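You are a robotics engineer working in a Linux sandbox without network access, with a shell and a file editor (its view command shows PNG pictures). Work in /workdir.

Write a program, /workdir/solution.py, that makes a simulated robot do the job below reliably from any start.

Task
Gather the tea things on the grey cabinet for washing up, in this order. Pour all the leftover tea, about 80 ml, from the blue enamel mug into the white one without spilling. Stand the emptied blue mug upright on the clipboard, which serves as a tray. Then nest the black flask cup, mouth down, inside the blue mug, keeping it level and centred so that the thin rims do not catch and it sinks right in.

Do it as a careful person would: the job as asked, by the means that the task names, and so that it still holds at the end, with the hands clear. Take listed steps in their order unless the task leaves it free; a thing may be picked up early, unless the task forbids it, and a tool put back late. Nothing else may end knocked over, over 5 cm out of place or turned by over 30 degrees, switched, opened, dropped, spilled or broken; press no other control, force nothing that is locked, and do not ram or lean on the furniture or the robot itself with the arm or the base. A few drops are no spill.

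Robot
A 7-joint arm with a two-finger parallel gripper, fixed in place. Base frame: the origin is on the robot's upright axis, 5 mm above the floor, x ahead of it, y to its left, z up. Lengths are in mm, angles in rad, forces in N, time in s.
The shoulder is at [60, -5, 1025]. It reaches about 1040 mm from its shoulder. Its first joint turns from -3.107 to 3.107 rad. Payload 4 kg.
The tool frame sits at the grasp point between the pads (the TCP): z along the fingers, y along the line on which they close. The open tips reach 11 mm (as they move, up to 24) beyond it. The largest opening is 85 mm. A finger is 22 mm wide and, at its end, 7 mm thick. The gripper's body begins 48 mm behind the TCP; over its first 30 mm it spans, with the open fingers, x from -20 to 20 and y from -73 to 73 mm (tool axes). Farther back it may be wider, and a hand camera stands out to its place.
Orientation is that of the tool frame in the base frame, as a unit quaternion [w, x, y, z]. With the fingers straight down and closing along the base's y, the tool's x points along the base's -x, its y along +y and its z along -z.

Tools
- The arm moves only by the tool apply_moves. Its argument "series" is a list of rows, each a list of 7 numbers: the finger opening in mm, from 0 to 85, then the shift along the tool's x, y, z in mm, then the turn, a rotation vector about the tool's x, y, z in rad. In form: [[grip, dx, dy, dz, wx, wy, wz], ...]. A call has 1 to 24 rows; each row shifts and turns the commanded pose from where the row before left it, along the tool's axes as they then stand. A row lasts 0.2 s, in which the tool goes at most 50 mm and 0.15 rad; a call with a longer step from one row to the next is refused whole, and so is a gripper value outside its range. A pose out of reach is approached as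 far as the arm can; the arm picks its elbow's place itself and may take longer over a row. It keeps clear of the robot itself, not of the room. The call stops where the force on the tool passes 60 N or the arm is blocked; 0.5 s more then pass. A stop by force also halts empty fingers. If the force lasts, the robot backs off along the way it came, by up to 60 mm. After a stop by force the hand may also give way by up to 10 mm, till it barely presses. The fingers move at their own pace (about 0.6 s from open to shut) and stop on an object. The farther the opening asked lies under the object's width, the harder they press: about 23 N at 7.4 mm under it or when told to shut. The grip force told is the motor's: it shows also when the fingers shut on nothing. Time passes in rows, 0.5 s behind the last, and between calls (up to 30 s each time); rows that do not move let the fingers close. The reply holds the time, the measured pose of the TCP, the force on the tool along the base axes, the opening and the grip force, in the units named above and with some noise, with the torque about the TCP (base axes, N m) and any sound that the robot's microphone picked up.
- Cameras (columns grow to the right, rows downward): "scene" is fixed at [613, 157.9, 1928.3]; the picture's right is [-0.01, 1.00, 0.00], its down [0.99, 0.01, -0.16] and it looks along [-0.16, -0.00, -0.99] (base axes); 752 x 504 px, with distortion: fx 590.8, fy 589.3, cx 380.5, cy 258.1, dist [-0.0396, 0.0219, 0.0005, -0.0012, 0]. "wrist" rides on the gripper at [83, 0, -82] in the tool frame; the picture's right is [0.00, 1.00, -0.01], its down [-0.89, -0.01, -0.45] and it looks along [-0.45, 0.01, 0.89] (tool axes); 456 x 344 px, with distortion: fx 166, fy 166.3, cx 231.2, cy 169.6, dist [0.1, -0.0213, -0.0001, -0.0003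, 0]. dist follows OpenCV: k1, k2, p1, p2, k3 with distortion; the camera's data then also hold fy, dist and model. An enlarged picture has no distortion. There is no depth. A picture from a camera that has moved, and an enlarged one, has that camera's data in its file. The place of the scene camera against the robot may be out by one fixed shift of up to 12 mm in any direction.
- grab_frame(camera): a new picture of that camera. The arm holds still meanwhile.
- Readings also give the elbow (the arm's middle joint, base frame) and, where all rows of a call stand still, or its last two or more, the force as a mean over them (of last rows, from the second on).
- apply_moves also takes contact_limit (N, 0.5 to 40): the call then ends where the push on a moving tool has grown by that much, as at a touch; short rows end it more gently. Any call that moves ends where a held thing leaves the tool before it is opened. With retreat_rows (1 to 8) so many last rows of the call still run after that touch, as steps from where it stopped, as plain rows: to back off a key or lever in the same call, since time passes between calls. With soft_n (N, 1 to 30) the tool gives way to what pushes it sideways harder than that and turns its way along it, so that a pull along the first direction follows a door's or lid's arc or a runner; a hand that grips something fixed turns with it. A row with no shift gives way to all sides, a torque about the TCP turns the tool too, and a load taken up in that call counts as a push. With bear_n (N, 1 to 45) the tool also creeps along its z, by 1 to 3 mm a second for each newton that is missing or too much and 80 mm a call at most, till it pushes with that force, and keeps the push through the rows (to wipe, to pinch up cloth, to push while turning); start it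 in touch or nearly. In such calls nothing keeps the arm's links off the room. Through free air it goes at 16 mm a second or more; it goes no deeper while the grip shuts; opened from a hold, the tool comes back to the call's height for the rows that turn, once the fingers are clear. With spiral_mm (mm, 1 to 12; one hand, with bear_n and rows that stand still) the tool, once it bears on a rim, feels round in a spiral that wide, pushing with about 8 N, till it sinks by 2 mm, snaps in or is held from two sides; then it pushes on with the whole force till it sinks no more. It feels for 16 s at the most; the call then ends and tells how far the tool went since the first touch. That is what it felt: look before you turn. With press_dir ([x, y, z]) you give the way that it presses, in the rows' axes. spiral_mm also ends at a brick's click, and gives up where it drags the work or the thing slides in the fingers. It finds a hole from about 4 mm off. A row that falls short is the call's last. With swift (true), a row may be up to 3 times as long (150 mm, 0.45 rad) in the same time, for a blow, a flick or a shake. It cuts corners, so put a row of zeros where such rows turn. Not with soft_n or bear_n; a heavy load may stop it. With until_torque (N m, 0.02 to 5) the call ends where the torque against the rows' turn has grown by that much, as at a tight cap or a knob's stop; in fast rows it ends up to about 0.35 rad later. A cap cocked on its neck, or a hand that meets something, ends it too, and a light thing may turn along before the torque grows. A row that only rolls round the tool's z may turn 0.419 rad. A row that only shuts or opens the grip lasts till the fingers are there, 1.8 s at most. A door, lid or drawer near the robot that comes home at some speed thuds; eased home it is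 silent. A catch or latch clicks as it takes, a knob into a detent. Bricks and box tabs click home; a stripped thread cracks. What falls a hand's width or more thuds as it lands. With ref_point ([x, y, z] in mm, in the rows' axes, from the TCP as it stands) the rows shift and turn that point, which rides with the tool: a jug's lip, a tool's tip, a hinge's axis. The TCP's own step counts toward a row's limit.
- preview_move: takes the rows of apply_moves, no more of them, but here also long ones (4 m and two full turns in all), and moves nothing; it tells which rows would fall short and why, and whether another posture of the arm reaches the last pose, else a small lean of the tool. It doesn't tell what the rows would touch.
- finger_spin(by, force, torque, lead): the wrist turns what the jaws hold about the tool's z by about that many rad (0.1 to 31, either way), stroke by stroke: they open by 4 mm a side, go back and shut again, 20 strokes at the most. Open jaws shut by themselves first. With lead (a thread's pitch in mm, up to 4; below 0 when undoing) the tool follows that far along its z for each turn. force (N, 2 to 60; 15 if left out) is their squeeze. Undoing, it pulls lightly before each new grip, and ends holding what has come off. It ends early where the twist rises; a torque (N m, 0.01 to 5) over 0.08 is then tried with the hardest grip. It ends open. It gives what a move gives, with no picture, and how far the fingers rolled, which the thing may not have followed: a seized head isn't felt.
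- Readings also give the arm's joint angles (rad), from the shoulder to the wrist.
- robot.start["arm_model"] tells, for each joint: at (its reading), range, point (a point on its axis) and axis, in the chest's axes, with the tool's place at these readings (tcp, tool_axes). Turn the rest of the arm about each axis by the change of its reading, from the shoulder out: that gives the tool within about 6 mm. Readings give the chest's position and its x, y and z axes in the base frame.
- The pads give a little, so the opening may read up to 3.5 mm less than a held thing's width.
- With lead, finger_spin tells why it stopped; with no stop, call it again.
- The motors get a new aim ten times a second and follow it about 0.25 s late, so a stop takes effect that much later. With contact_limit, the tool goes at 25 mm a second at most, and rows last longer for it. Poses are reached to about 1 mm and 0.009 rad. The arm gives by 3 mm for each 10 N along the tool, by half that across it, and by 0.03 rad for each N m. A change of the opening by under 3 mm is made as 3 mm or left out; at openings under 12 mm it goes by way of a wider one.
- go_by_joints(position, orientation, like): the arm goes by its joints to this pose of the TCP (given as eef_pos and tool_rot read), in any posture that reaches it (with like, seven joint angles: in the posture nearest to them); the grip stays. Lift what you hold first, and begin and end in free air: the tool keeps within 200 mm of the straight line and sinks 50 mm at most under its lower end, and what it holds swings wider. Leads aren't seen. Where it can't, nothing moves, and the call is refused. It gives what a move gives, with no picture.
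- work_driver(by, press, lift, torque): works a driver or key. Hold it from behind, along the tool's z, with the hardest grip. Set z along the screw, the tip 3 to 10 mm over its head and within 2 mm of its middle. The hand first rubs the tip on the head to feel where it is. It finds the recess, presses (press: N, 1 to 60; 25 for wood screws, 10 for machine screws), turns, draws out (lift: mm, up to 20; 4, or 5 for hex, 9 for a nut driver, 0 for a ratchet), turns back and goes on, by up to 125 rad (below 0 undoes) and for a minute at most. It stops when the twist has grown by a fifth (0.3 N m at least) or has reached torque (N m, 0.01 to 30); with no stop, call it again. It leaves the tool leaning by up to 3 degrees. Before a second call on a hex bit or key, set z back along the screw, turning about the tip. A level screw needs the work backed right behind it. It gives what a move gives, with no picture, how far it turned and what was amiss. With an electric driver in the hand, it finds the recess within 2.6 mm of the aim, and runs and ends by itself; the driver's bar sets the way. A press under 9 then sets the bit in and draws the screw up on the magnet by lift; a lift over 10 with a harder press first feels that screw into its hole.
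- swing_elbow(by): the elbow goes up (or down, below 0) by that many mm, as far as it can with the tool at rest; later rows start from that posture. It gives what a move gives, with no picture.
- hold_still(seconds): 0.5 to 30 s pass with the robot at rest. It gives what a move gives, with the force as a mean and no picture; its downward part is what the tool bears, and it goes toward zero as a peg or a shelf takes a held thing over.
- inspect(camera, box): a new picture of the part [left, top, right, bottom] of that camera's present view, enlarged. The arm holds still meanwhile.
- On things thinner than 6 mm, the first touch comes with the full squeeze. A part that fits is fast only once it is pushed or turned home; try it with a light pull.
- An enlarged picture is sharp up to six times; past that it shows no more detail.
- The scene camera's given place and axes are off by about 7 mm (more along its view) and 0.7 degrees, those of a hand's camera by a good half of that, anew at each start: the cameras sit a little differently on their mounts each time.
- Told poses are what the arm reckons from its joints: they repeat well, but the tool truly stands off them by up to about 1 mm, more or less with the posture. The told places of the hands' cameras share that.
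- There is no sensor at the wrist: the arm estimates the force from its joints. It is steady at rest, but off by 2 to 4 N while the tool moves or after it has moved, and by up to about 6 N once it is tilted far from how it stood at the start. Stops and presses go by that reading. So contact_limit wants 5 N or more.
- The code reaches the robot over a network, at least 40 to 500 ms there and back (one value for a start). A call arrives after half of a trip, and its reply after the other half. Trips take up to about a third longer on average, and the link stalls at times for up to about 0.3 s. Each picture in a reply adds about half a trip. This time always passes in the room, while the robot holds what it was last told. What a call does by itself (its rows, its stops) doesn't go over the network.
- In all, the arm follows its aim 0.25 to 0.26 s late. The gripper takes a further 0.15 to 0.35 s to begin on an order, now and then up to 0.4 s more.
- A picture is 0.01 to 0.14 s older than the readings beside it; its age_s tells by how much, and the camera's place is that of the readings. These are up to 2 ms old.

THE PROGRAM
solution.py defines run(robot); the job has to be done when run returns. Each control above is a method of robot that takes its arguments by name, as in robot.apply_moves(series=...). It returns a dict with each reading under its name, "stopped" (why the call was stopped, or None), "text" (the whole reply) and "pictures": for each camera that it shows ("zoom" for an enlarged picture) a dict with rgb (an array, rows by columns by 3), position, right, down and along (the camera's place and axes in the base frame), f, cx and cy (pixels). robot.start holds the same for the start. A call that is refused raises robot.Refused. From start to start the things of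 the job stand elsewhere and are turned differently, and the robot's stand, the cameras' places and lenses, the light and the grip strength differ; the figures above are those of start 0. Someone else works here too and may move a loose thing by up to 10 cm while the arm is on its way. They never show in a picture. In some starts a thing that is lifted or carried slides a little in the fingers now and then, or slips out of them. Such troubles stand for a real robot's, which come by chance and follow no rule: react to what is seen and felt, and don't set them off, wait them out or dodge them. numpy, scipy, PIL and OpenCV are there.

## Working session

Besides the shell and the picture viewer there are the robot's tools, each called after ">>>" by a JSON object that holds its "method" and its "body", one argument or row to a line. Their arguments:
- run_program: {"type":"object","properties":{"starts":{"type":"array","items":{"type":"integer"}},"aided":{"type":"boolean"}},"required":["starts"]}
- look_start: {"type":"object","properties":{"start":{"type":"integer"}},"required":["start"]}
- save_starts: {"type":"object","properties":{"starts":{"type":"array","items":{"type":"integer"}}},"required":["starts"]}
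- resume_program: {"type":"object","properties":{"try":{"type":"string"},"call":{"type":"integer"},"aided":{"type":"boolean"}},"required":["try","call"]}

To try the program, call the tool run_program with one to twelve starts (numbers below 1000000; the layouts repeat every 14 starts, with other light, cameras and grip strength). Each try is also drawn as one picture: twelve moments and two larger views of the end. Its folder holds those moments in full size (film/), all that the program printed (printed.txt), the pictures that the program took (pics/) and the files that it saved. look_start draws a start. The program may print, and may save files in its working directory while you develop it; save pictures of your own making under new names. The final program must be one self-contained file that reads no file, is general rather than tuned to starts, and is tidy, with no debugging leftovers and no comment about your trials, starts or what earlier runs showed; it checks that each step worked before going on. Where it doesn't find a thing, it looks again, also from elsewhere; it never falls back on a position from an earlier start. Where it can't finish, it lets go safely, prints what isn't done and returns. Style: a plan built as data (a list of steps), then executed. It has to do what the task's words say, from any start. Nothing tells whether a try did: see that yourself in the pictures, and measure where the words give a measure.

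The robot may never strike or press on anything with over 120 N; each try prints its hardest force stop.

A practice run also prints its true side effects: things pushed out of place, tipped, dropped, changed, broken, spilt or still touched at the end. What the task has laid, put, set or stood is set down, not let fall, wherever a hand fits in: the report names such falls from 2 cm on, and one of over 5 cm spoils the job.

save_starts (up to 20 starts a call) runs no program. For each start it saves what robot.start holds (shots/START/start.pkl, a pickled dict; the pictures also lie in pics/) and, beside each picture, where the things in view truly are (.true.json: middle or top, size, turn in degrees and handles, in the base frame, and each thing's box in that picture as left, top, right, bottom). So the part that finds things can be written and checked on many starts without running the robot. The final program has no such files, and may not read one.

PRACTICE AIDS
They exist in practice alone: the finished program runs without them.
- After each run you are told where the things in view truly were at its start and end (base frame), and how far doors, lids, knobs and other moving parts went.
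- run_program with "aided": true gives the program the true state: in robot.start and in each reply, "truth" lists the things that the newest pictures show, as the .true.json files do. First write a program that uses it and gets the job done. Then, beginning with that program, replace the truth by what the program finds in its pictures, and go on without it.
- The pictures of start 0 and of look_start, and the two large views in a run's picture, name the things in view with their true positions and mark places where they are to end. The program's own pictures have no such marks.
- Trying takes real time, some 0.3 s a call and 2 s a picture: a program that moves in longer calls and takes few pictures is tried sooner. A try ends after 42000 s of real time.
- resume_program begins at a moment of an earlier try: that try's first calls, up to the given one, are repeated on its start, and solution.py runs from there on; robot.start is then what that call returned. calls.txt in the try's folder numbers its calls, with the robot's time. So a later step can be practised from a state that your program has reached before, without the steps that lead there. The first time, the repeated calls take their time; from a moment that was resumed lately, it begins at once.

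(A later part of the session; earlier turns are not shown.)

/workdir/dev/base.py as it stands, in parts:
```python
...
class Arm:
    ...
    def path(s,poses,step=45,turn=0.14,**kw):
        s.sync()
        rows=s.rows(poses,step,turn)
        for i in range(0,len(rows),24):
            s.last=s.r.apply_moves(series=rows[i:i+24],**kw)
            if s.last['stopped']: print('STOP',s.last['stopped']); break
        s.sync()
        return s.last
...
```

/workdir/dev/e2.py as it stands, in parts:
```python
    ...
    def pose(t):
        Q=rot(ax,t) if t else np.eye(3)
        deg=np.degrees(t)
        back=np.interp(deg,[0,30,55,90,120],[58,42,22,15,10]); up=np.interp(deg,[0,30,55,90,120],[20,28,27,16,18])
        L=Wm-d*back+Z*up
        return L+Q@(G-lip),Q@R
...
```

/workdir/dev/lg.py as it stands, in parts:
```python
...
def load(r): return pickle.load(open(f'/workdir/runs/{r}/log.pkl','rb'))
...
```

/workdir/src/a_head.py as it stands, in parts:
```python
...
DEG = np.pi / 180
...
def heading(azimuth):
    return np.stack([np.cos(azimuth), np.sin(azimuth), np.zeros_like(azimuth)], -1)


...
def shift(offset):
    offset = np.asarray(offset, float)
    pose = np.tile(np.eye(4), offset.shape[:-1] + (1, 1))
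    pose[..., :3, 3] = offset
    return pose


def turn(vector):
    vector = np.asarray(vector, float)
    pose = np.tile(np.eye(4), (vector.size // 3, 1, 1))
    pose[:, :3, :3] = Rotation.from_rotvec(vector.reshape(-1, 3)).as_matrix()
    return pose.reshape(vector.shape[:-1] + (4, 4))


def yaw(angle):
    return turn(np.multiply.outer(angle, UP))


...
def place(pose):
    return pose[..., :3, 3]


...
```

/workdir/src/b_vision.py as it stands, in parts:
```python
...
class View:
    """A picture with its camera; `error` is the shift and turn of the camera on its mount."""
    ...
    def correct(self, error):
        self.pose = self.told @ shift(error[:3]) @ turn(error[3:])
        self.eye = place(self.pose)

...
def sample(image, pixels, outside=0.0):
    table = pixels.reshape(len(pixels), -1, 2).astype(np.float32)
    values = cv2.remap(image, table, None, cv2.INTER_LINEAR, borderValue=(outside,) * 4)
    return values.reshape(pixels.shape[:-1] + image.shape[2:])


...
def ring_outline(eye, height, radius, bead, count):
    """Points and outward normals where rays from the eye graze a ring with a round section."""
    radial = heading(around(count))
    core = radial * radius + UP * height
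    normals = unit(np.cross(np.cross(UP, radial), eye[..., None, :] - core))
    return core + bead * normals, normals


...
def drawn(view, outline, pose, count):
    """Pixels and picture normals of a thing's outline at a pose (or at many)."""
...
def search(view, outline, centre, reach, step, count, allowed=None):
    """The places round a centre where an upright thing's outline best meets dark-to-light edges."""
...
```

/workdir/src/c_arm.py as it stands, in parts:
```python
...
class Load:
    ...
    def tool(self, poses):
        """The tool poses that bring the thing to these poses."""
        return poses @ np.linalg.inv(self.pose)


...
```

```bash
cd /workdir && cat dev/aided.py dev/logger.py dev/lg.py dev/t1.py dev/t2.py dev/t4.py
```

```text
def run(robot):
    arm=Arm(robot); sp=Workspace(arm)
    def axis(t):
        p=np.array(t['centre'])-14.5*heading(t['yaw']*DEG); p[2]=t['foot_top_z'][1]; return shift(p)@yaw(t['yaw']*DEG)
    T=robot.start['truth']; sp.top=T[0]['foot_top_z'][0]
    sp.things={'blue mug':axis(T[0]),'white mug':axis(T[1])}
    seen={}
    def update(tag):
        mugs=[t for t in robot.truth if t['name']=='enamel mug']
        for t in robot.truth:
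            n={'flask cup':'cup','vacuum flask':'flask'}.get(t['name'],t['name'])
            if n=='enamel mug':
                n=('blue mug','white mug')[mugs.index(t)] if len(mugs)==2 else 'white mug' if apart(place(axis(t)),place(sp.things['white mug']))<10 and t['tilt']==0 else 'blue mug'
                if t['tilt']<2: sp.things[n]=axis(t)
            elif n=='clipboard': sp.paper=Rectangle(shift([*t['centre'][:2],sp.top+4.5]),PAPER_SIZE)
            elif n in('cup','flask'): sp.things[n]=shift([*t['centre'][:2],t['foot_top_z'][0]+(66.4 if n=='cup' else 253)])
            key=(t['centre'],t['yaw'],t['tilt'])
            if n in seen and seen[n]!=key:
                print(tag,n,key,'intool',(np.linalg.inv(arm.pose)@[*t['centre'],1])[:3].round(1),'w',arm.width,robot.last['gripper_force'],'q3',arm.angles[2])
            seen[n]=key
    update('start')
    def pics(tag,P,rad,cam='wrist',wide=True):
        robot.tag=tag
        if wide: arm.look(cam); update(tag)
        if rad: arm.zoom(cam,P,rad)
    v=arm.lenses['scene']; K=place(sp.paper.pose); centre=v.eye+v.pose[:3,2]*(900-v.eye[2])/v.pose[2,2]
    sp.cabinet,_=find_rectangle(v,centre,750,[CABINET_SIZE*k for k in (.98,1,1.02)],False,[K]+[place(p) for p in sp.things.values()])
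    for n in ('blue mug','white mug','cup'): pics('survey '+n,place(sp.things[n]),100,'scene',False)
    if 'flask' not in sp.things:
        F=find_flask([v],centre,600)
        if F is None: F=find_flask(list(arm.lenses.values()),centre,600)
        if F is not None: sp.things['flask']=shift(F+UP*255)
    if abs(arm.angles[2])>0.2:
        az=np.arctan2(arm.pose[1,3],arm.pose[0,3]-60); p=shift(heading(az)*50-UP*20)@arm.pose
        q7=arm.posture(p)[0][5]; p=p@yaw(-wrap(np.clip(arm.angles[6],-2.6,2.6)-q7))
        print('square',arm.angles,arm.posture(p)[0]); arm.square_elbow(p); print(arm.angles)
    def go(opts,pace={},**k):
        i,w=sp.choose(opts,**k); arm.follow(w,**pace); return i
    def look(n,leans=(0,15,30),away=None):
        o=hover_poses(place(sp.things[n]),leans); c=np.pi-tilt(o[:,0])
        if away is not None: c=c+np.abs(np.abs(wrap(bearing(o[:,0])-bearing(arm.pose)))-away)
        go(o,costs=c); pics('look '+n,place(sp.things[n])-UP*15,85)
    look('white mug'); look('blue mug'); look('blue mug',(35,),1.0); look('blue mug',(20,),1.5)
    reach,load=choose_mug_grip(sp); go(reach[None,:1]); pics('pregrasp',place(sp.things['blue mug']),60)
    reach,load=choose_mug_grip(sp); go(reach[None,:1])
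    arm.fingers(AJAR); arm.follow(reach,speed=60); arm.fingers(SHUT); print('grip',arm.width,robot.last['gripper_force'])
    arm.follow(shift(UP*CARRY_HEIGHT)@reach[-1],speed=30); sp.load=load
    held=lambda tag,wide=True: pics(tag,place(arm.pose@sp.load.pose),62,wide=wide)
    held('held mug')
    P=pour_poses(sp,load,around(36)); i=go(load.tool(P),dict(speed=70,rate=.4),near=['white mug'],costs=pour_costs(sp,P))
    held('held mug begin'); pics('begin white',place(sp.things['white mug']),60,wide=False)
    P=pour_poses(sp,load,around(36)); i=go(load.tool(P),dict(speed=70,rate=.4),near=['white mug'],costs=pour_costs(sp,P))
    Tt=load.tool(P[i]); arm.follow(Tt[:BRINK+1],speed=50,rate=.25); held('held mug brink'); pics('brink white',place(sp.things['white mug']),60,wide=False)
    arm.follow(Tt[BRINK:16],speed=30,rate=.07); pics('pouring',None,0)
    arm.follow(Tt[15:21],speed=30,rate=.07); arm.follow(Tt[20:],rate=.15); arm.wait(2); held('held mug poured')
    arm.follow(Tt[::-1],speed=100,rate=.5)
    o=load.tool(shift(place(sp.paper.pose)+np.outer([105,80,140],UP))@yaw(around(36))[:,None]); i=go(o,dict(speed=120,rate=.5)); held('held mug over')
    o=load.tool(shift(place(sp.paper.pose)+np.outer([105,80,140],UP))@yaw(around(36))[:,None]); i=go(o,dict(speed=120,rate=.5))
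    print('touch',arm.follow(shift(-4*UP)@o[i,1],speed=15,touch=6),arm.pose[2,3]-o[i,1,2,3])
    arm.fingers(AJAR); sp.load=None; arm.follow(o[i,2],speed=80); arm.fingers(OPEN); pics('placed',place(sp.paper.pose)+UP*65,85)
    look('cup')
    for _ in range(2):
        leans=np.repeat([0,8,14,20,30],24)*DEG
        G=np.stack([sp.things['cup']@yaw(a)@cup_grip(l) for l,a in zip(leans,np.tile(around(24),5))])
        i=go(shift(np.outer([45,20,0],UP))@G[:,None],near=['cup'],costs=leans)
        if not _: pics('pregrasp cup',place(sp.things['cup'])-UP*25,70)
    arm.follow(G[i],speed=50); arm.fingers(SHUT); print('cup',leans[i]/DEG,arm.width,robot.last['gripper_force'])
    arm.follow(shift(UP*CARRY_HEIGHT)@G[i],speed=40); sp.load=Load('cup',np.linalg.inv(cup_grip(leans[i])),cup_points())
    pics('held cup',place(arm.pose@sp.load.pose)-UP*25,65)
    for _ in range(2):
        o=sp.load.tool((sp.things['blue mug']@yaw(around(24)))[:,None]@shift([[-75,0,85],[0,0,85],[0,0,10]])); i=go(o,dict(speed=120,rate=.5),near=['blue mug'])
        if not _: pics('short',place(sp.things['blue mug']),60); pics('held cup short',place(arm.pose@sp.load.pose)-UP*25,65,wide=False)
    arm.follow(o[i,1],speed=60); pics('cup over',place(arm.pose@sp.load.pose)-UP*35,70)
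    print('touch',arm.follow(shift(-5*UP)@o[i,2],speed=20,touch=6),arm.pose[2,3]-o[i,2,2,3]); pics('in',None,0)
    arm.fingers(OPEN); arm.rise(55); pics('nested',place(sp.things['blue mug']),60)


import pickle, traceback
np.set_printoptions(precision=2,suppress=True,linewidth=200)
class Logged:
    def __init__(s,robot):
        s.r=robot; s.start=robot.start; s.Refused=robot.Refused; s.log=[]; s.tag=''; s.last=robot.start; s.n=0; s.truth=robot.start.get('truth')
    def __getattr__(s,name):
        f=getattr(s.r,name)
        def call(**kw):
            rep=f(**kw); s.n+=1
            where='/'.join(fr.name for fr in traceback.extract_stack()[-6:-1])
            if 'eef_pos' in rep: s.last=rep
            if rep.get('truth'): s.truth=rep['truth']
            s.log.append(dict(n=s.n,call=name,kw=kw,tag=s.tag,where=where,rep=dict(rep),state={k:s.last.get(k) for k in('time_s','eef_pos','tool_rot','width','gripper_force','wrist_force','joint angles')}))
            for line in rep['text'].split('\n'):
                if name not in('inspect','grab_frame') and not line.startswith(('time_s','eef_pos','tool_rot','wrist_force','moment','width','gripper_force','joint angles','elbow','joints allow','chest','mean force')): print('   [%d %s]'%(s.n,name),line)
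            return rep
        return call
_run=run
def run(robot):
    r=Logged(robot)
    try: _run(r)
    except Exception: print(traceback.format_exc())
    pickle.dump(dict(start=dict(robot.start),log=r.log),open('log.pkl','wb'))
import pickle,sys,re
from PIL import Image,ImageDraw
def load(r): return pickle.load(open(f'/workdir/runs/{r}/log.pkl','rb'))
if __name__=='__main__':
    if sys.argv[1]=='j':
        for e in load(sys.argv[2])['log']:
            r=e['rep']
            if 'eef_pos' in r: print(e['n'],e['call'][:5],len(e['kw'].get('series',[])),r['time_s'],r['eef_pos'],r['joint angles'],r['elbow'],r['wrist_force'],r['width'])
    else:
        ims=[]
        for run in sys.argv[3:]:
            for e in load(run)['log']:
                for c,p in e['rep'].get('pictures',{}).items():
                    k=f"{run} {e['n']} {e['tag']} {c}"
                    if re.search(sys.argv[2],k+' '+e['where']):
                        im=Image.fromarray(p['rgb']); im.thumbnail((380,290)); ImageDraw.Draw(im).text((3,3),k,fill=(255,255,0)); ims.append(im)
        W=Image.new('RGB',(380*5,290*((len(ims)+4)//5)))
        for i,im in enumerate(ims): W.paste(im,(i%5*380,i//5*290))
        W.save('/workdir/tmp/a.png')
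import pickle,json,time,sys
exec(open('/workdir/src/a_head.py').read()+open('/workdir/src/b_vision.py').read())
from PIL import Image
np.set_printoptions(precision=2,suppress=True,linewidth=200)
def truth(i):
    T=json.load(open(f'/workdir/shots/{i%14}/pics/000_scene.true.json'))['things']
    def axis(t):
        p=np.array(t['centre'])-15*heading(t['yaw']*DEG); p[2]=t['foot_top_z'][1]; return p
    return axis(T[0]),axis(T[1]),np.array(T[2]['centre']),np.array(T[3]['centre'])+33*UP,T
if __name__=='__main__':
  ims=[]
  for i in range(int(sys.argv[1]),int(sys.argv[2])):
    s=pickle.load(open(f'/workdir/shots/{i}/start.pkl','rb')); v=View(s['pictures']['scene'],np.zeros(6))
    B,W,K,C,T=truth(i)
    centre=v.eye+v.pose[:3,2]*(900-v.eye[2])/v.pose[2,2]
    t=time.time(); search.scores=[]
    m=search(v,rim_outline,centre+80*UP,540,3,4); ms=np.array(search.scores); search.scores=[]
    c=search(v,cup_outline,centre+66*UP,540,3,4); cs=np.array(search.scores); t1=time.time()
    p,ps=find_rectangle(v,centre+5*UP,660,[PAPER_SIZE*k for k in np.arange(.9,1.11,.02)],True); t2=time.time()
    cab,cabs=find_rectangle(v,centre,750,[CABINET_SIZE*k for k in (.98,.99,1,1.01,1.02)],False,[B,W,K]); t3=time.time()
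    lab=lambda x:'B' if apart(x,B)<25 else 'W' if apart(x,W)<25 else 'C' if apart(x,C)<25 else '-'
    print(i,''.join(map(lab,m)),ms,''.join(map(lab,c)),cs,'paper %.2f d%.0f a%.0f k%.3f'%(ps,apart(place(p.pose),K),wrap(2*(bearing(p.pose)-T[2]['yaw']*DEG))/2/DEG,p.size[0]/T[2]['size'][0]),'cab %.2f'%cabs,place(cab.pose)[:2].round(),round(bearing(cab.pose)/DEG),round(cab.size[0]),'t %.1f %.1f %.1f'%(t1-t,t2-t1,t3-t2))
    im=s['pictures']['scene']['rgb'].copy()
    for r in (p,cab):
        cv2.polylines(im,[v.project(carried(r.pose,np.array([[1,1,0],[1,-1,0],[-1,-1,0],[-1,1,0]])*[*r.size/2,0])).astype(np.int32)],True,(255,0,0),2)
    ims.append(cv2.resize(im,(376,252)))
  while len(ims)%5: ims.append(ims[0]*0)
  Image.fromarray(np.vstack([np.hstack(ims[k:k+5]) for k in range(0,len(ims),5)])).save(f'/workdir/tmp/r{sys.argv[1]}.png')
from t1 import *
for i in range(int(sys.argv[1]),int(sys.argv[2])):
    s=pickle.load(open(f'/workdir/shots/{i}/start.pkl','rb')); v=View(s['pictures']['scene'],np.zeros(6)); w=View(s['pictures']['wrist'],np.zeros(6))
    B,W,K,C,T=truth(i)
    centre=v.eye+v.pose[:3,2]*(900-v.eye[2])/v.pose[2,2]
    search.scores=[]
    m=search(v,rim_outline,centre+80*UP,540,3,4); ms=np.array(search.scores); search.scores=[]
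    F=find_flask([v],centre,600); fs=find_flask.score
    F2=find_flask([v,w],centre,600); fs2=find_flask.score
    cab,cabs=find_rectangle(v,centre,750,[CABINET_SIZE*k for k in (.98,.99,1,1.01,1.02)],False,[m[0],m[1],K]+([F] if F is not None else []))
    c=search(v,cup_outline,centre+66*UP,540,3,3,lambda p:(cab.depth(p)>15)&(apart(p,m[0])>70)&(apart(p,m[1])>70)); cs=np.array(search.scores); t1=time.time()
    lab=lambda x:'B' if apart(x,B)<35 else 'W' if apart(x,W)<35 else 'C' if apart(x,C)<35 else '-'
    print(i,i%14,''.join(map(lab,m)),ms,''.join(map(lab,c)),cs,place(cab.pose)[:2].round(),None if F is None else F[:2].round(),round(fs),None if F2 is None else F2[:2].round(),round(fs2))
from t1 import *
exec(open('/workdir/src/c_arm.py').read()+open('/workdir/src/d_pour.py').read())
FL=[(846,63),(957,44),(788,122),(710,-20),(795,155),(794,250),(803,202),(881,79),(797,90),(770,25),(675,-505),(821,102),(668,-460),(815,148)]
CAB=[(550,232,49),(620,195,44),(538,210,47),(510,222,45),(555,270,47),(527,320,51),(550,254,49),(572,191,47),(580,214,48),(557,265,50),(523,-203,6),(515,195,42),(514,-188,5),(557,303,52)]
class Fake:
    def __init__(s,i): s.start=pickle.load(open(f'/workdir/shots/{i}/start.pkl','rb'))
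def world(i):
    arm=Arm(Fake(i)); sp=Workspace(arm); B,W,K,C,T=truth(i)
    sp.top=B[2]-80
    sp.things={'blue mug':shift(B)@yaw(T[0]['yaw']*DEG),'white mug':shift(W)@yaw(T[1]['yaw']*DEG),'cup':shift(C),'flask':shift([*FL[i%14],sp.top+255])}
    c=CAB[i%14]; sp.cabinet=Rectangle(shift([c[0],c[1],sp.top])@yaw(c[2]*DEG),CABINET_SIZE)
    sp.paper=Rectangle(shift([K[0],K[1],sp.top+4.5])@yaw(T[2]['yaw']*DEG),PAPER_SIZE)
    return arm,sp
def trial(arm,sp,v=True):
    t=time.time(); out=trial.out=[]
    def go(opts,**k):
        i,w=sp.choose(opts,**k); e=sp.ease(opts[i],arm.width,sp.load,k.get('near',())).min(); we=sp.ease(w,arm.width,sp.load).min()
        arm.pose=opts[i,0]; out.append('%.1f/%.1f(%d,%d)'%(e,we,len(w),w[:,2,3].max()-max(w[0,2,3],w[-1,2,3]))); return i
    go(hover_poses(place(sp.things['blue mug']),(0,15,30)))
    reach,load=choose_mug_grip(sp); arm.grip=arm.width=AJAR
    go(reach[None],near=['blue mug'])
    sp.load=load; arm.width=10; arm.pose=shift(UP*CARRY_HEIGHT)@reach[-1]
    P=pour_poses(sp,load,around(36)); i=go(load.tool(P),near=['white mug'],costs=pour_costs(sp,P))
    out.append('worth %.2f pick %d pour %d lean %d side %d'%(choose_mug_grip.worth,bearing(reach[-1]@load.pose)/DEG,i*10,round(180-tilt(reach[0])/DEG),np.sign(np.linalg.inv(load.pose)[1,3])))
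    out.append(str((place(P[i]@shift([42,0,0]))[[0,9,12,14,16,18,23],2]-sp.top-80).round()))
    if v: print(np.column_stack([arm.posture(load.tool(P[i]))[0],sp.ease(load.tool(P[i]),10,load,['white mug'])])[::3])
    go(load.tool(shift(place(sp.paper.pose)+np.outer([105,80],UP))@yaw(around(36))[:,None]))
    sp.load=None; arm.grip=arm.width=OPEN; sp.things['blue mug']=shift(place(sp.paper.pose)+UP*80); arm.pose=shift(UP*10)@arm.pose@shift(UP*-60)
    leans=np.repeat([0,8,14,20,30],24)*DEG
    G=np.stack([sp.things['cup']@yaw(a)@cup_grip(l) for l,a in zip(leans,np.tile(around(24),5))])
    i=go(shift(np.outer([45,20,0],UP))@G[:,None],near=['cup'],costs=leans); out.append('cuplean %d'%round(leans[i]/DEG))
    sp.load=Load('cup',np.linalg.inv(cup_grip(leans[i])),cup_points()); arm.pose=shift(UP*-17)@arm.pose; arm.width=70
    go(sp.load.tool((sp.things['blue mug']@yaw(around(24)))[:,None]@shift([[-70,0,85],[0,0,85],[0,0,10]])),near=['blue mug'])
    return ' '.join(out)+' t%.1f'%(time.time()-t)
if __name__=='__main__':
  for i in range(14):
    try: print(i,trial(*world(i),i in (1,3)))
    except Trouble as e: print(i,'TROUBLE',e,trial.out)
```

```bash
cd /workdir && ls runs/007_start1 runs/007_start1/film runs/007_start1/pics | head -120; cat runs/007_start1/printed.txt; python3 - <<'E'
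import sys; sys.path.insert(0,'dev')
from lg import load
L=load('007_start1')
for e in L['log']:
    ps=e['rep'].get('pictures',{})
    print(e['n'],e['call'],e['tag'],{c:(p['rgb'].shape,round(p['f'])) for c,p in ps.items()}, e['state']['time_s'])
E
```

```text
runs/007_start1:
calls.txt
film
film.png
log.pkl
pics
printed.txt
solution.py

runs/007_start1/film:
00_0s.png
01_11s.png
02_27s.png
03_33s.png
04_45s.png
05_57s.png
06_71s.png
07_83s.png
08_95s.png
09_100s.png
10_116s.png
11_128s.png

runs/007_start1/pics:
000_scene.json
000_scene.png
000_wrist.json
000_wrist.png
001_zoom.json
001_zoom.png
002_zoom.json
002_zoom.png
003_zoom.json
003_zoom.png
007_wrist.json
007_wrist.png
008_zoom.json
008_zoom.png
011_wrist.json
011_wrist.png
012_zoom.json
012_zoom.png
015_wrist.json
015_wrist.png
016_zoom.json
016_zoom.png
018_wrist.json
018_wrist.png
019_zoom.json
019_zoom.png
023_wrist.json
023_wrist.png
024_zoom.json
024_zoom.png
032_wrist.json
032_wrist.png
033_zoom.json
033_zoom.png
036_wrist.json
036_wrist.png
037_zoom.json
037_zoom.png
038_zoom.json
038_zoom.png
042_wrist.json
042_wrist.png
043_zoom.json
043_zoom.png
044_zoom.json
044_zoom.png
049_wrist.json
049_wrist.png
056_wrist.json
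056_wrist.png
057_zoom.json
057_zoom.png
061_wrist.json
061_wrist.png
062_zoom.json
062_zoom.png
070_wrist.json
070_wrist.png
071_zoom.json
071_zoom.png
074_wrist.json
074_wrist.png
075_zoom.json
075_zoom.png
077_wrist.json
077_wrist.png
078_zoom.json
078_zoom.png
084_wrist.json
084_wrist.png
085_zoom.json
085_zoom.png
088_wrist.json
088_wrist.png
089_zoom.json
089_zoom.png
090_zoom.json
090_zoom.png
093_wrist.json
093_wrist.png
094_zoom.json
094_zoom.png
097_wrist.json
097_wrist.png
100_wrist.json
100_wrist.png
101_zoom.json
101_zoom.png
square [0.084, 0.279, -0.494, 1.025, 0.138, 1.864, 2.62] [ 0.4   0.36  0.93 -0.    1.84  2.6 ]
[0.38, 0.365, -0.04, 0.935, 0.016, 1.836, 2.594]
grip 9.9 34.1
held mug blue mug ([630.0, 67.0, 963.0], 29.0, 5) intool [-21.5 -48.5  24.8] w 9.1 34.8 q3 1.241
held mug begin blue mug ([733.0, 93.0, 1008.0], 30.0, 4) intool [-22.6 -48.6  24.5] w 9.1 35.0 q3 1.115
held mug brink blue mug ([734.0, 53.0, 1023.0], 25.0, 45) intool [-21.2 -48.5  25.3] w 9.1 35.2 q3 0.822
pouring blue mug ([734.0, 37.0, 1031.0], 12.0, 75) intool [-21.9 -48.7  25.1] w 9.1 34.6 q3 0.569
held mug poured blue mug ([734.0, 1.0, 1053.0], -10.0, 114) intool [-22.  -49.3  25.5] w 9.1 35.3 q3 0.005
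held mug over blue mug ([505.0, 354.0, 966.0], 39.0, 5) intool [-21.6 -48.9  24.7] w 9.1 34.7 q3 0.764
   [51 apply_moves] stopped in row 10: the force on the tool changed by as much as was asked; the commanded pose now lies on the row's line, as far along as the tool got
touch True 3.7999999999999545
placed blue mug ([502.0, 353.0, 945.0], 40.0, 0) intool [-50.  -46.4  75.1] w 85.1 0.0 q3 0.766
cup 14.0 67.6 35.4
held cup cup ([751.0, 170.0, 958.0], 125.0, 0) intool [-9.2 -0.3 42.7] w 67.6 34.6 q3 0.415
short cup ([423.0, 312.0, 1035.0], -180.0, 0) intool [-9.2 -0.2 42.2] w 67.6 34.4 q3 0.093
cup over cup ([491.0, 345.0, 1034.0], -180.0, 0) intool [-8.5 -0.6 43. ] w 67.6 34.3 q3 0.145
   [77 apply_moves] stopped in row 7: the force on the tool changed by as much as was asked; the commanded pose now lies on the row's line, as far along as the tool got
touch True 54.714127527987785
in blue mug ([502.0, 354.0, 945.0], 40.0, 0) intool [-11.8  -3.9 113.4] w 67.6 34.4 q3 0.141
in cup ([491.0, 345.0, 1014.0], -180.0, 0) intool [-8.6 -0.2 43.1] w 67.6 34.4 q3 0.141
nested cup ([490.0, 339.0, 1010.0], 180.0, 10) intool [-25.8   4.6  99.9] w 85.1 0.0 q3 0.14
1 inspect survey blue mug {'zoom': ((503, 752, 3), 2451)} 0.0
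2 inspect survey white mug {'zoom': ((503, 752, 3), 2353)} 0.0
3 inspect survey cup {'zoom': ((503, 752, 3), 2349)} 0.0
4 go_by_joints survey cup {} 5.6
5 apply_moves survey cup {} 9.9
6 grab_frame look white mug {'wrist': ((344, 456, 3), 171)} 9.9
7 inspect look white mug {'zoom': ((347, 456, 3), 358)} 9.9
8 apply_moves look white mug {} 13.3
9 grab_frame look blue mug {'wrist': ((344, 456, 3), 171)} 13.3
10 inspect look blue mug {'zoom': ((347, 456, 3), 359)} 13.3
11 apply_moves look blue mug {} 16.8
12 grab_frame look blue mug {'wrist': ((344, 456, 3), 171)} 16.8
13 inspect look blue mug {'zoom': ((347, 456, 3), 355)} 16.8
14 apply_moves look blue mug {} 20.9
15 grab_frame look blue mug {'wrist': ((344, 456, 3), 171)} 20.9
16 inspect look blue mug {'zoom': ((347, 456, 3), 355)} 20.9
17 apply_moves look blue mug {} 26.7
18 apply_moves look blue mug {} 30.2
19 grab_frame pregrasp {'wrist': ((344, 456, 3), 171)} 30.2
20 inspect pregrasp {'zoom': ((347, 456, 3), 409)} 30.2
21 apply_moves pregrasp {} 33.2
22 apply_moves pregrasp {} 34.8
23 apply_moves pregrasp {} 36.8
24 apply_moves pregrasp {} 38.4
25 apply_moves pregrasp {} 40.2
26 grab_frame held mug {'wrist': ((344, 456, 3), 171)} 40.2
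27 inspect held mug {'zoom': ((347, 456, 3), 217)} 40.2
28 apply_moves held mug {} 44.7
29 grab_frame held mug begin {'wrist': ((344, 456, 3), 171)} 44.7
30 inspect held mug begin {'zoom': ((347, 456, 3), 217)} 44.7
31 inspect begin white {'zoom': ((347, 456, 3), 487)} 44.7
32 apply_moves begin white {} 47.3
33 apply_moves begin white {} 51.3
34 grab_frame held mug brink {'wrist': ((344, 456, 3), 171)} 51.3
35 inspect held mug brink {'zoom': ((347, 456, 3), 219)} 51.3
36 inspect brink white {'zoom': ((347, 456, 3), 329)} 51.3
37 apply_moves brink white {} 57.3
38 apply_moves brink white {} 62.7
39 grab_frame pouring {'wrist': ((344, 456, 3), 171)} 62.7
40 apply_moves pouring {} 67.2
41 apply_moves pouring {} 71.2
42 apply_moves pouring {} 73.9
43 hold_still pouring {} 76.7
44 grab_frame held mug poured {'wrist': ((344, 456, 3), 171)} 76.7
45 inspect held mug poured {'zoom': ((347, 456, 3), 218)} 76.7
46 apply_moves held mug poured {} 82.9
47 apply_moves held mug poured {} 87.0
48 grab_frame held mug over {'wrist': ((344, 456, 3), 171)} 87.0
49 inspect held mug over {'zoom': ((347, 456, 3), 219)} 87.0
50 apply_moves held mug over {} 88.9
51 apply_moves held mug over {} 91.7
52 apply_moves held mug over {} 93.0
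53 apply_moves held mug over {} 94.7
54 apply_moves held mug over {} 96.5
55 grab_frame placed {'wrist': ((344, 456, 3), 171)} 96.5
56 inspect placed {'zoom': ((347, 456, 3), 315)} 96.5
57 apply_moves placed {} 100.3
58 grab_frame look cup {'wrist': ((344, 456, 3), 171)} 100.3
59 inspect look cup {'zoom': ((347, 456, 3), 358)} 100.3
60 apply_moves look cup {} 102.4
61 grab_frame pregrasp cup {'wrist': ((344, 456, 3), 171)} 102.4
62 inspect pregrasp cup {'zoom': ((347, 456, 3), 440)} 102.4
63 apply_moves pregrasp cup {} 104.4
64 apply_moves pregrasp cup {} 106.2
65 apply_moves pregrasp cup {} 108.3
66 apply_moves pregrasp cup {} 110.0
67 grab_frame held cup {'wrist': ((344, 456, 3), 171)} 110.0
68 inspect held cup {'zoom': ((347, 456, 3), 348)} 110.0
69 apply_moves held cup {} 116.5
70 grab_frame short {'wrist': ((344, 456, 3), 171)} 116.5
71 inspect short {'zoom': ((347, 456, 3), 534)} 116.5
72 inspect held cup short {'zoom': ((347, 456, 3), 354)} 116.5
73 apply_moves held cup short {} 118.9
74 apply_moves held cup short {} 121.1
75 grab_frame cup over {'wrist': ((344, 456, 3), 171)} 121.1
76 inspect cup over {'zoom': ((347, 456, 3), 357)} 121.1
77 apply_moves cup over {} 124.3
78 grab_frame in {'wrist': ((344, 456, 3), 171)} 124.3
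79 apply_moves in {} 126.1
80 apply_moves in {} 127.3
81 grab_frame nested {'wrist': ((344, 456, 3), 171)} 127.3
82 inspect nested {'zoom': ((347, 456, 3), 690)} 127.3
```

View /workdir/start0/pics/000_scene.png

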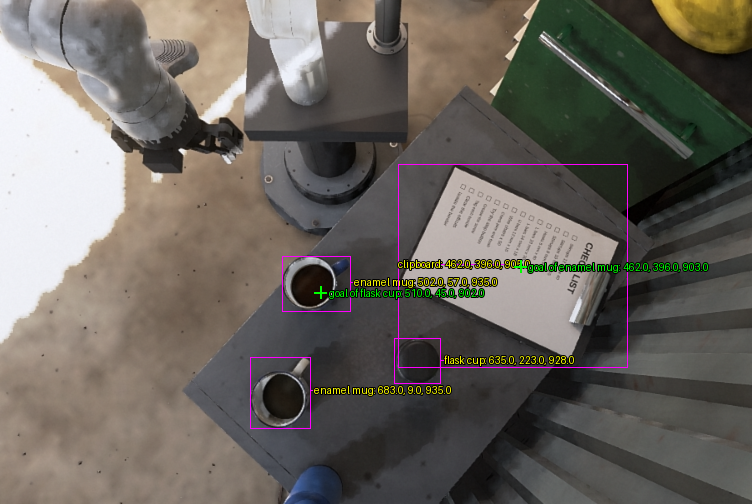

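```bash
cd /workdir && cat > dev/big.py <<'E'
import sys,re
from lg import load
from PIL import Image,ImageDraw
ims=[]
for run in sys.argv[2:]:
    for e in load(run)['log']:
        for c,p in e['rep'].get('pictures',{}).items():
            k=f"{run} {e['n']} {e['tag']} {c}"
            if re.search(sys.argv[1],k+' '+e['where']):
                im=Image.fromarray(p['rgb']); im.thumbnail((456,347)); ImageDraw.Draw(im).text((3,3),k,fill=(255,255,0)); ims.append(im)
W=Image.new('RGB',(456*4,347*((len(ims)+3)//4)))
for i,im in enumerate(ims): W.paste(im,(i%4*456,i//4*347))
W.save('/workdir/tmp/a.png')
E
cd dev && python3 big.py '(look cup|pregrasp cup|held cup|held cup short|cup over|\d short) zoom' 007_start1 007_start2
```

```text
(no output)
```

View /workdir/tmp/a.png

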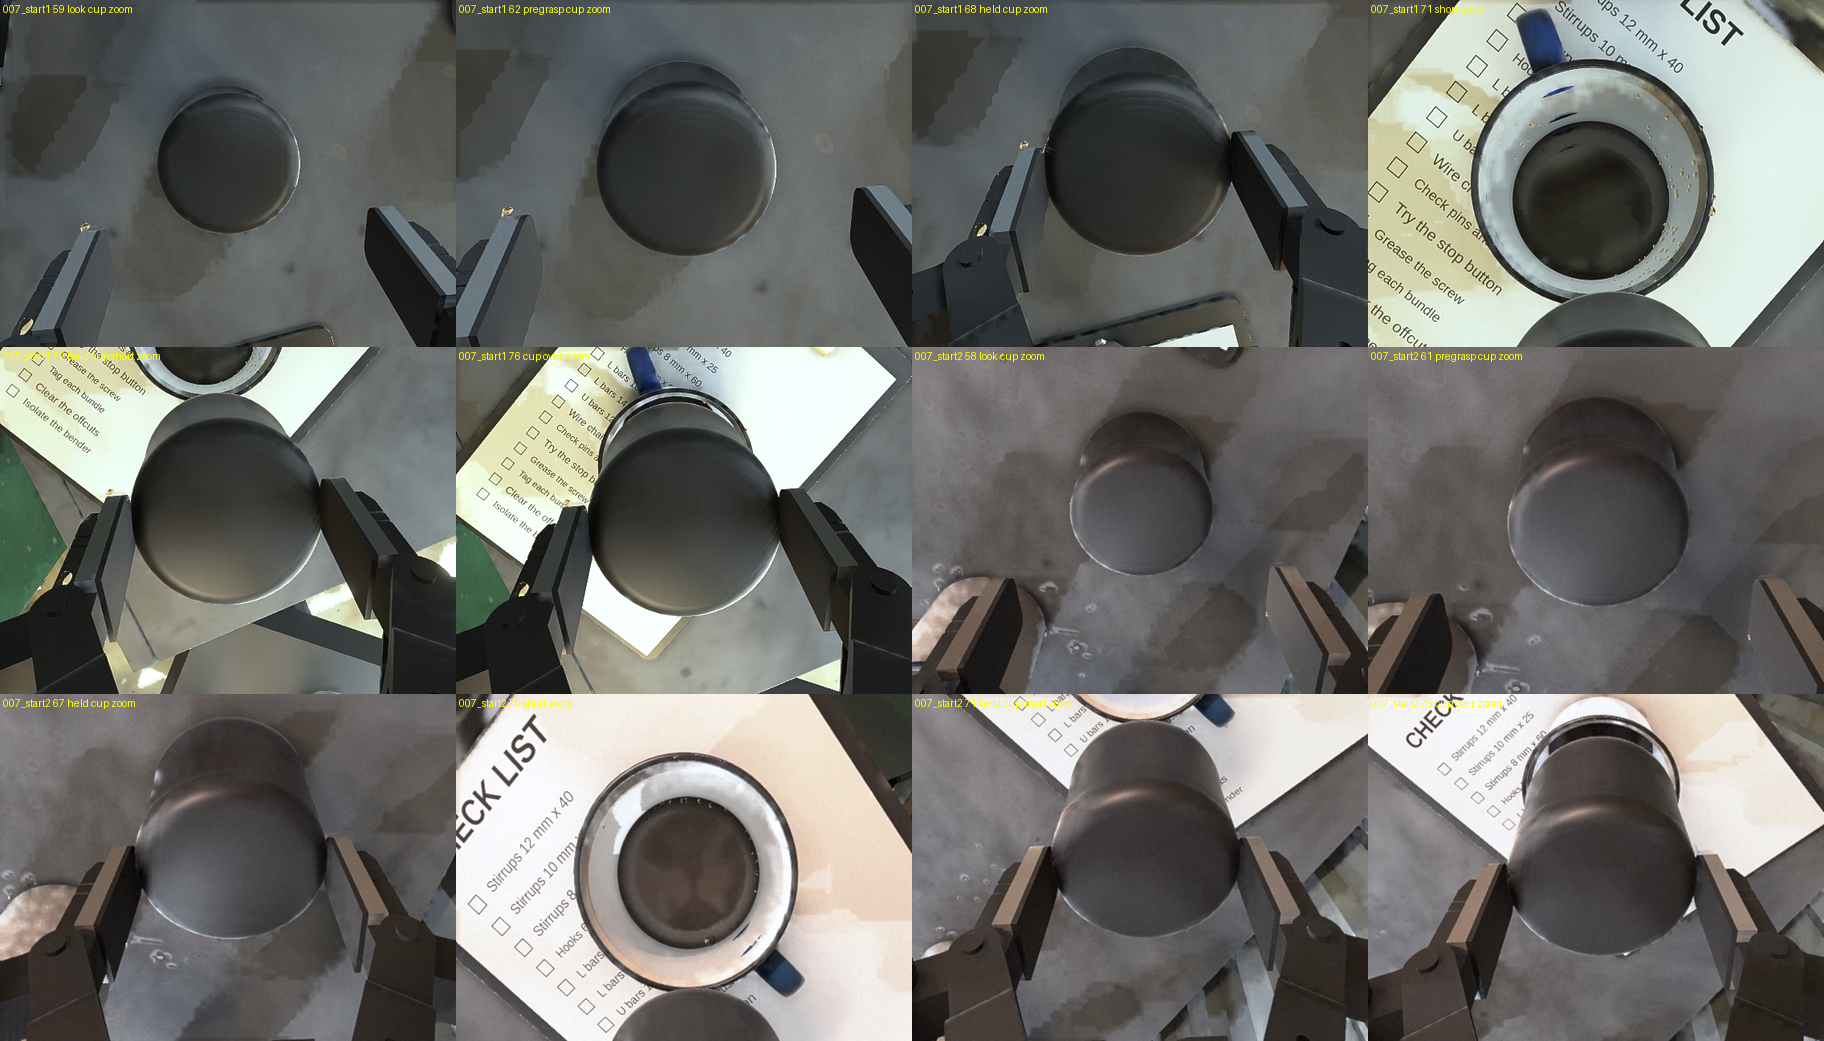

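```bash
cd /workdir && cat > dev/fit0.py <<'E'
from t1 import *
from lg import load
def edges_near(view, pixels, normals, reach, signed):
    """The clearest edge near each pixel along its normal, and how clear it is (0 to 1)."""
    steps = np.arange(-np.ceil(reach) - 1, np.ceil(reach) + 1.1, 0.5)
    colours = sample(view.rgb, pixels[:, None] + steps[:, None] * normals[:, None], np.nan)
    colours = cv2.GaussianBlur(colours, (9, 1), 1.5)
    slope = np.gradient(colours, 0.5, axis=1)
    slope = np.nan_to_num(slope.mean(-1) if signed else np.abs(slope).mean(-1))
    before, here, after = slope[:, :-2], slope[:, 1:-1], slope[:, 2:]
    clear = np.where((here > before) & (here >= after) & (here>0), here / (np.abs(here) + (8 if signed else 2.5)), 0)
    rows = np.arange(len(pixels))
    best = np.argmax(clear * (1 - 0.5 * (steps[1:-1] / steps[-1]) ** 2), 1)
    between = (after - before) / np.maximum(2 * here - before - after, 1e-6) / 4
    offset = steps[1:-1][best] + np.clip(between[rows, best], -0.25, 0.25)
    return pixels + offset[:, None] * normals, clear[rows, best]
def fit(views, outline, pose, spread, cam=0, reaches=(6,3,1.5,.8), extra=(), signed=True, count=96, err0=np.zeros(6)):
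    spread=np.r_[spread, np.array([4,4,4,.007,.007,.007])*cam, extra]
    def model(u):
        x=u*spread; p=pose@shift(x[:3])@turn([x[3],x[4],0])
        out=[]
        for v in views:
            v.correct(err0+x[5:11]); out.append(drawn(v,lambda e,c:outline(e,c,*x[11:]),p,count))
        return p,out
    u=np.zeros(len(spread)); scale=[v.focal[0]/np.linalg.norm(v.eye-place(pose)) for v in views]
    for reach in reaches:
        found=[(*edges_near(v,px,n,reach*s,signed),n) for v,s,(px,n) in zip(views,scale,model(u)[1])]
        def miss(u): return [((px-e)*n).sum(-1)/s for (px,_),(e,c,n),s in zip(model(u)[1],found,scale)]
        def res(u):
            m=np.concatenate(miss(u))/(reach/4); c=np.concatenate([f[1] for f in found])
            return np.r_[np.sign(m)*np.sqrt(np.log1p(m*m))*c,u]
        u=least_squares(res,u,max_nfev=15).x
    m=miss(u)
    fit.m=m; fit.found=found
    return model(u)[0],u*spread,[np.mean((np.abs(a)<.5)&(f[1]>.35)) for a,f in zip(m,found)],[np.median(np.abs(a[f[1]>.35])) for a,f in zip(m,found)]
def views(L,pat,cam='zoom'):
    import re
    out=[]
    for e in L['log']:
        if re.fullmatch(pat,e['tag']) and cam in e['rep'].get('pictures',{}):
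            v=View(e['rep']['pictures'][cam],np.zeros(6)); s=e['state']
            v.tool=shift(s['eef_pos']); v.tool[:3,:3]=Rotation.from_quat(np.roll(s['tool_rot'],-1)).as_matrix(); v.truth=e['rep'].get('truth'); v.tag=e['tag']; v.n=e['n']
            out.append(v)
    return out
def axis(t):
    p=np.array(t['centre'])-14.5*heading(t['yaw']*DEG); p[2]=t['foot_top_z'][1]; return shift(p)@yaw(t['yaw']*DEG)
def overlay(v,px,found=None,k=2):
    im=cv2.resize(v.rgb.astype(np.uint8),None,fx=k,fy=k,interpolation=cv2.INTER_CUBIC)
    for p in px: cv2.circle(im,tuple(((p+.5)*k-.5).round().astype(int).tolist()),1,(255,0,0),-1)
    if found:
        for p,c in zip(found[0],found[1]):
            if c>.35: cv2.circle(im,tuple(((p+.5)*k-.5).round().astype(int).tolist()),1,(0,255,0),-1)
    return im
def sheet(ims,n=2,name='a'):
    h=max(i.shape[0] for i in ims); w=max(i.shape[1] for i in ims)
    W=np.zeros((h*((len(ims)+n-1)//n),w*n,3),np.uint8)
    for i,im in enumerate(ims): W[i//n*h:i//n*h+im.shape[0],i%n*w:i%n*w+im.shape[1]]=im
    Image.fromarray(W).save(f'/workdir/tmp/{name}.png')
RUNS=['007_start1','007_start2','007_start3','007_start10']
def rim2(eye,count,dr=0,db=0):
    points, normals = ring_outline(eye, -2, 42+dr+db, -2-db, count)
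    return points, -normals
if __name__=='__main__':
  np.set_printoptions(precision=3)
  for r in RUNS:
    L=load(r); T=L['start']['truth']; B=axis(T[0])
    V=views(L,'look blue mug|pregrasp')
    t=time.time()
    for v in V:
        p,x,sh,md=fit([v],rim2,B,[8,8,8,0,0]); print('  single',place(p)-place(B),np.array(sh),np.array(md))
    p,x,sh,md=fit(V,rim2,B,[8,8,8,0,0],1,extra=[1,1],reaches=(8,4,2,1,.8))
    print(r,place(p),place(p)-place(B),x[5:8],x[8:11]/DEG,x[11:],np.array(sh),np.array(md),time.time()-t)
    if r==RUNS[1]: sheet([overlay(v,drawn(v,lambda e,c:rim2(e,c,*x[11:]),p,96)[0],f) for v,f in zip(V,fit.found)])
E
cd dev && python3 fit0.py
```

```text
  single [0.007 2.211 3.252] [0.99] [0.057]
  single [ 0.1   -0.12   4.137] [0.969] [0.046]
  single [-1.015  1.09   3.993] [1.] [0.041]
  single [-2.643 -2.299  3.834] [0.865] [0.053]
007_start1 [618.858  60.776 981.404] [-0.46  -0.194  0.404] [-0.454  0.049 -4.844] [-0.053  0.04   0.151] [ 2.085 -0.249] [0.938 0.958 1.    0.865] [0.08  0.047 0.099 0.073] 0.7094814777374268
  single [-3.201  2.985  1.724] [0.979] [0.034]
  single [-0.023  3.387  3.182] [0.938] [0.058]
  single [-4.293  1.303  2.425] [0.948] [0.039]
  single [-1.946  4.315  3.858] [0.792] [0.082]
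007_start2 [356.96  157.959 979.722] [-0.54  -0.041  0.722] [-0.672  2.405 -5.221] [-0.182 -0.122  0.091] [1.751 0.654] [0.99  0.938 0.938 0.76 ] [0.055 0.063 0.041 0.092] 0.8426740169525146
  single [ 0.512 -4.642  8.11 ] [1.] [0.071]
  single [1.436 1.839 9.713] [1.] [0.053]
  single [ 1.565 -0.499  5.582] [0.656] [0.292]
  single [ 0.359 -0.367  9.721] [0.823] [0.056]
007_start3 [495.065 118.488 989.949] [0.363 0.263 0.949] [1.72  0.6   1.214] [ 0.159  0.015 -0.04 ] [1.937 0.795] [0.969 0.958 0.958 0.823] [0.148 0.061 0.093 0.054] 0.8457229137420654
  single [-3.667 -0.089  1.524] [0.979] [0.103]
  single [-1.155  3.309 -1.951] [0.635] [0.275]
  single [2.014 1.836 2.149] [1.] [0.052]
  single [-1.832 -2.144  2.187] [0.865] [0.05]
007_start10 [ 509.584 -210.461  970.134] [-0.497 -0.044  0.134] [ 2.838 -1.151 -5.94 ] [-0.537  0.151 -0.06 ] [2.163 0.219] [1.    0.99  1.    0.865] [0.069 0.093 0.087 0.071] 1.0501203536987305
```

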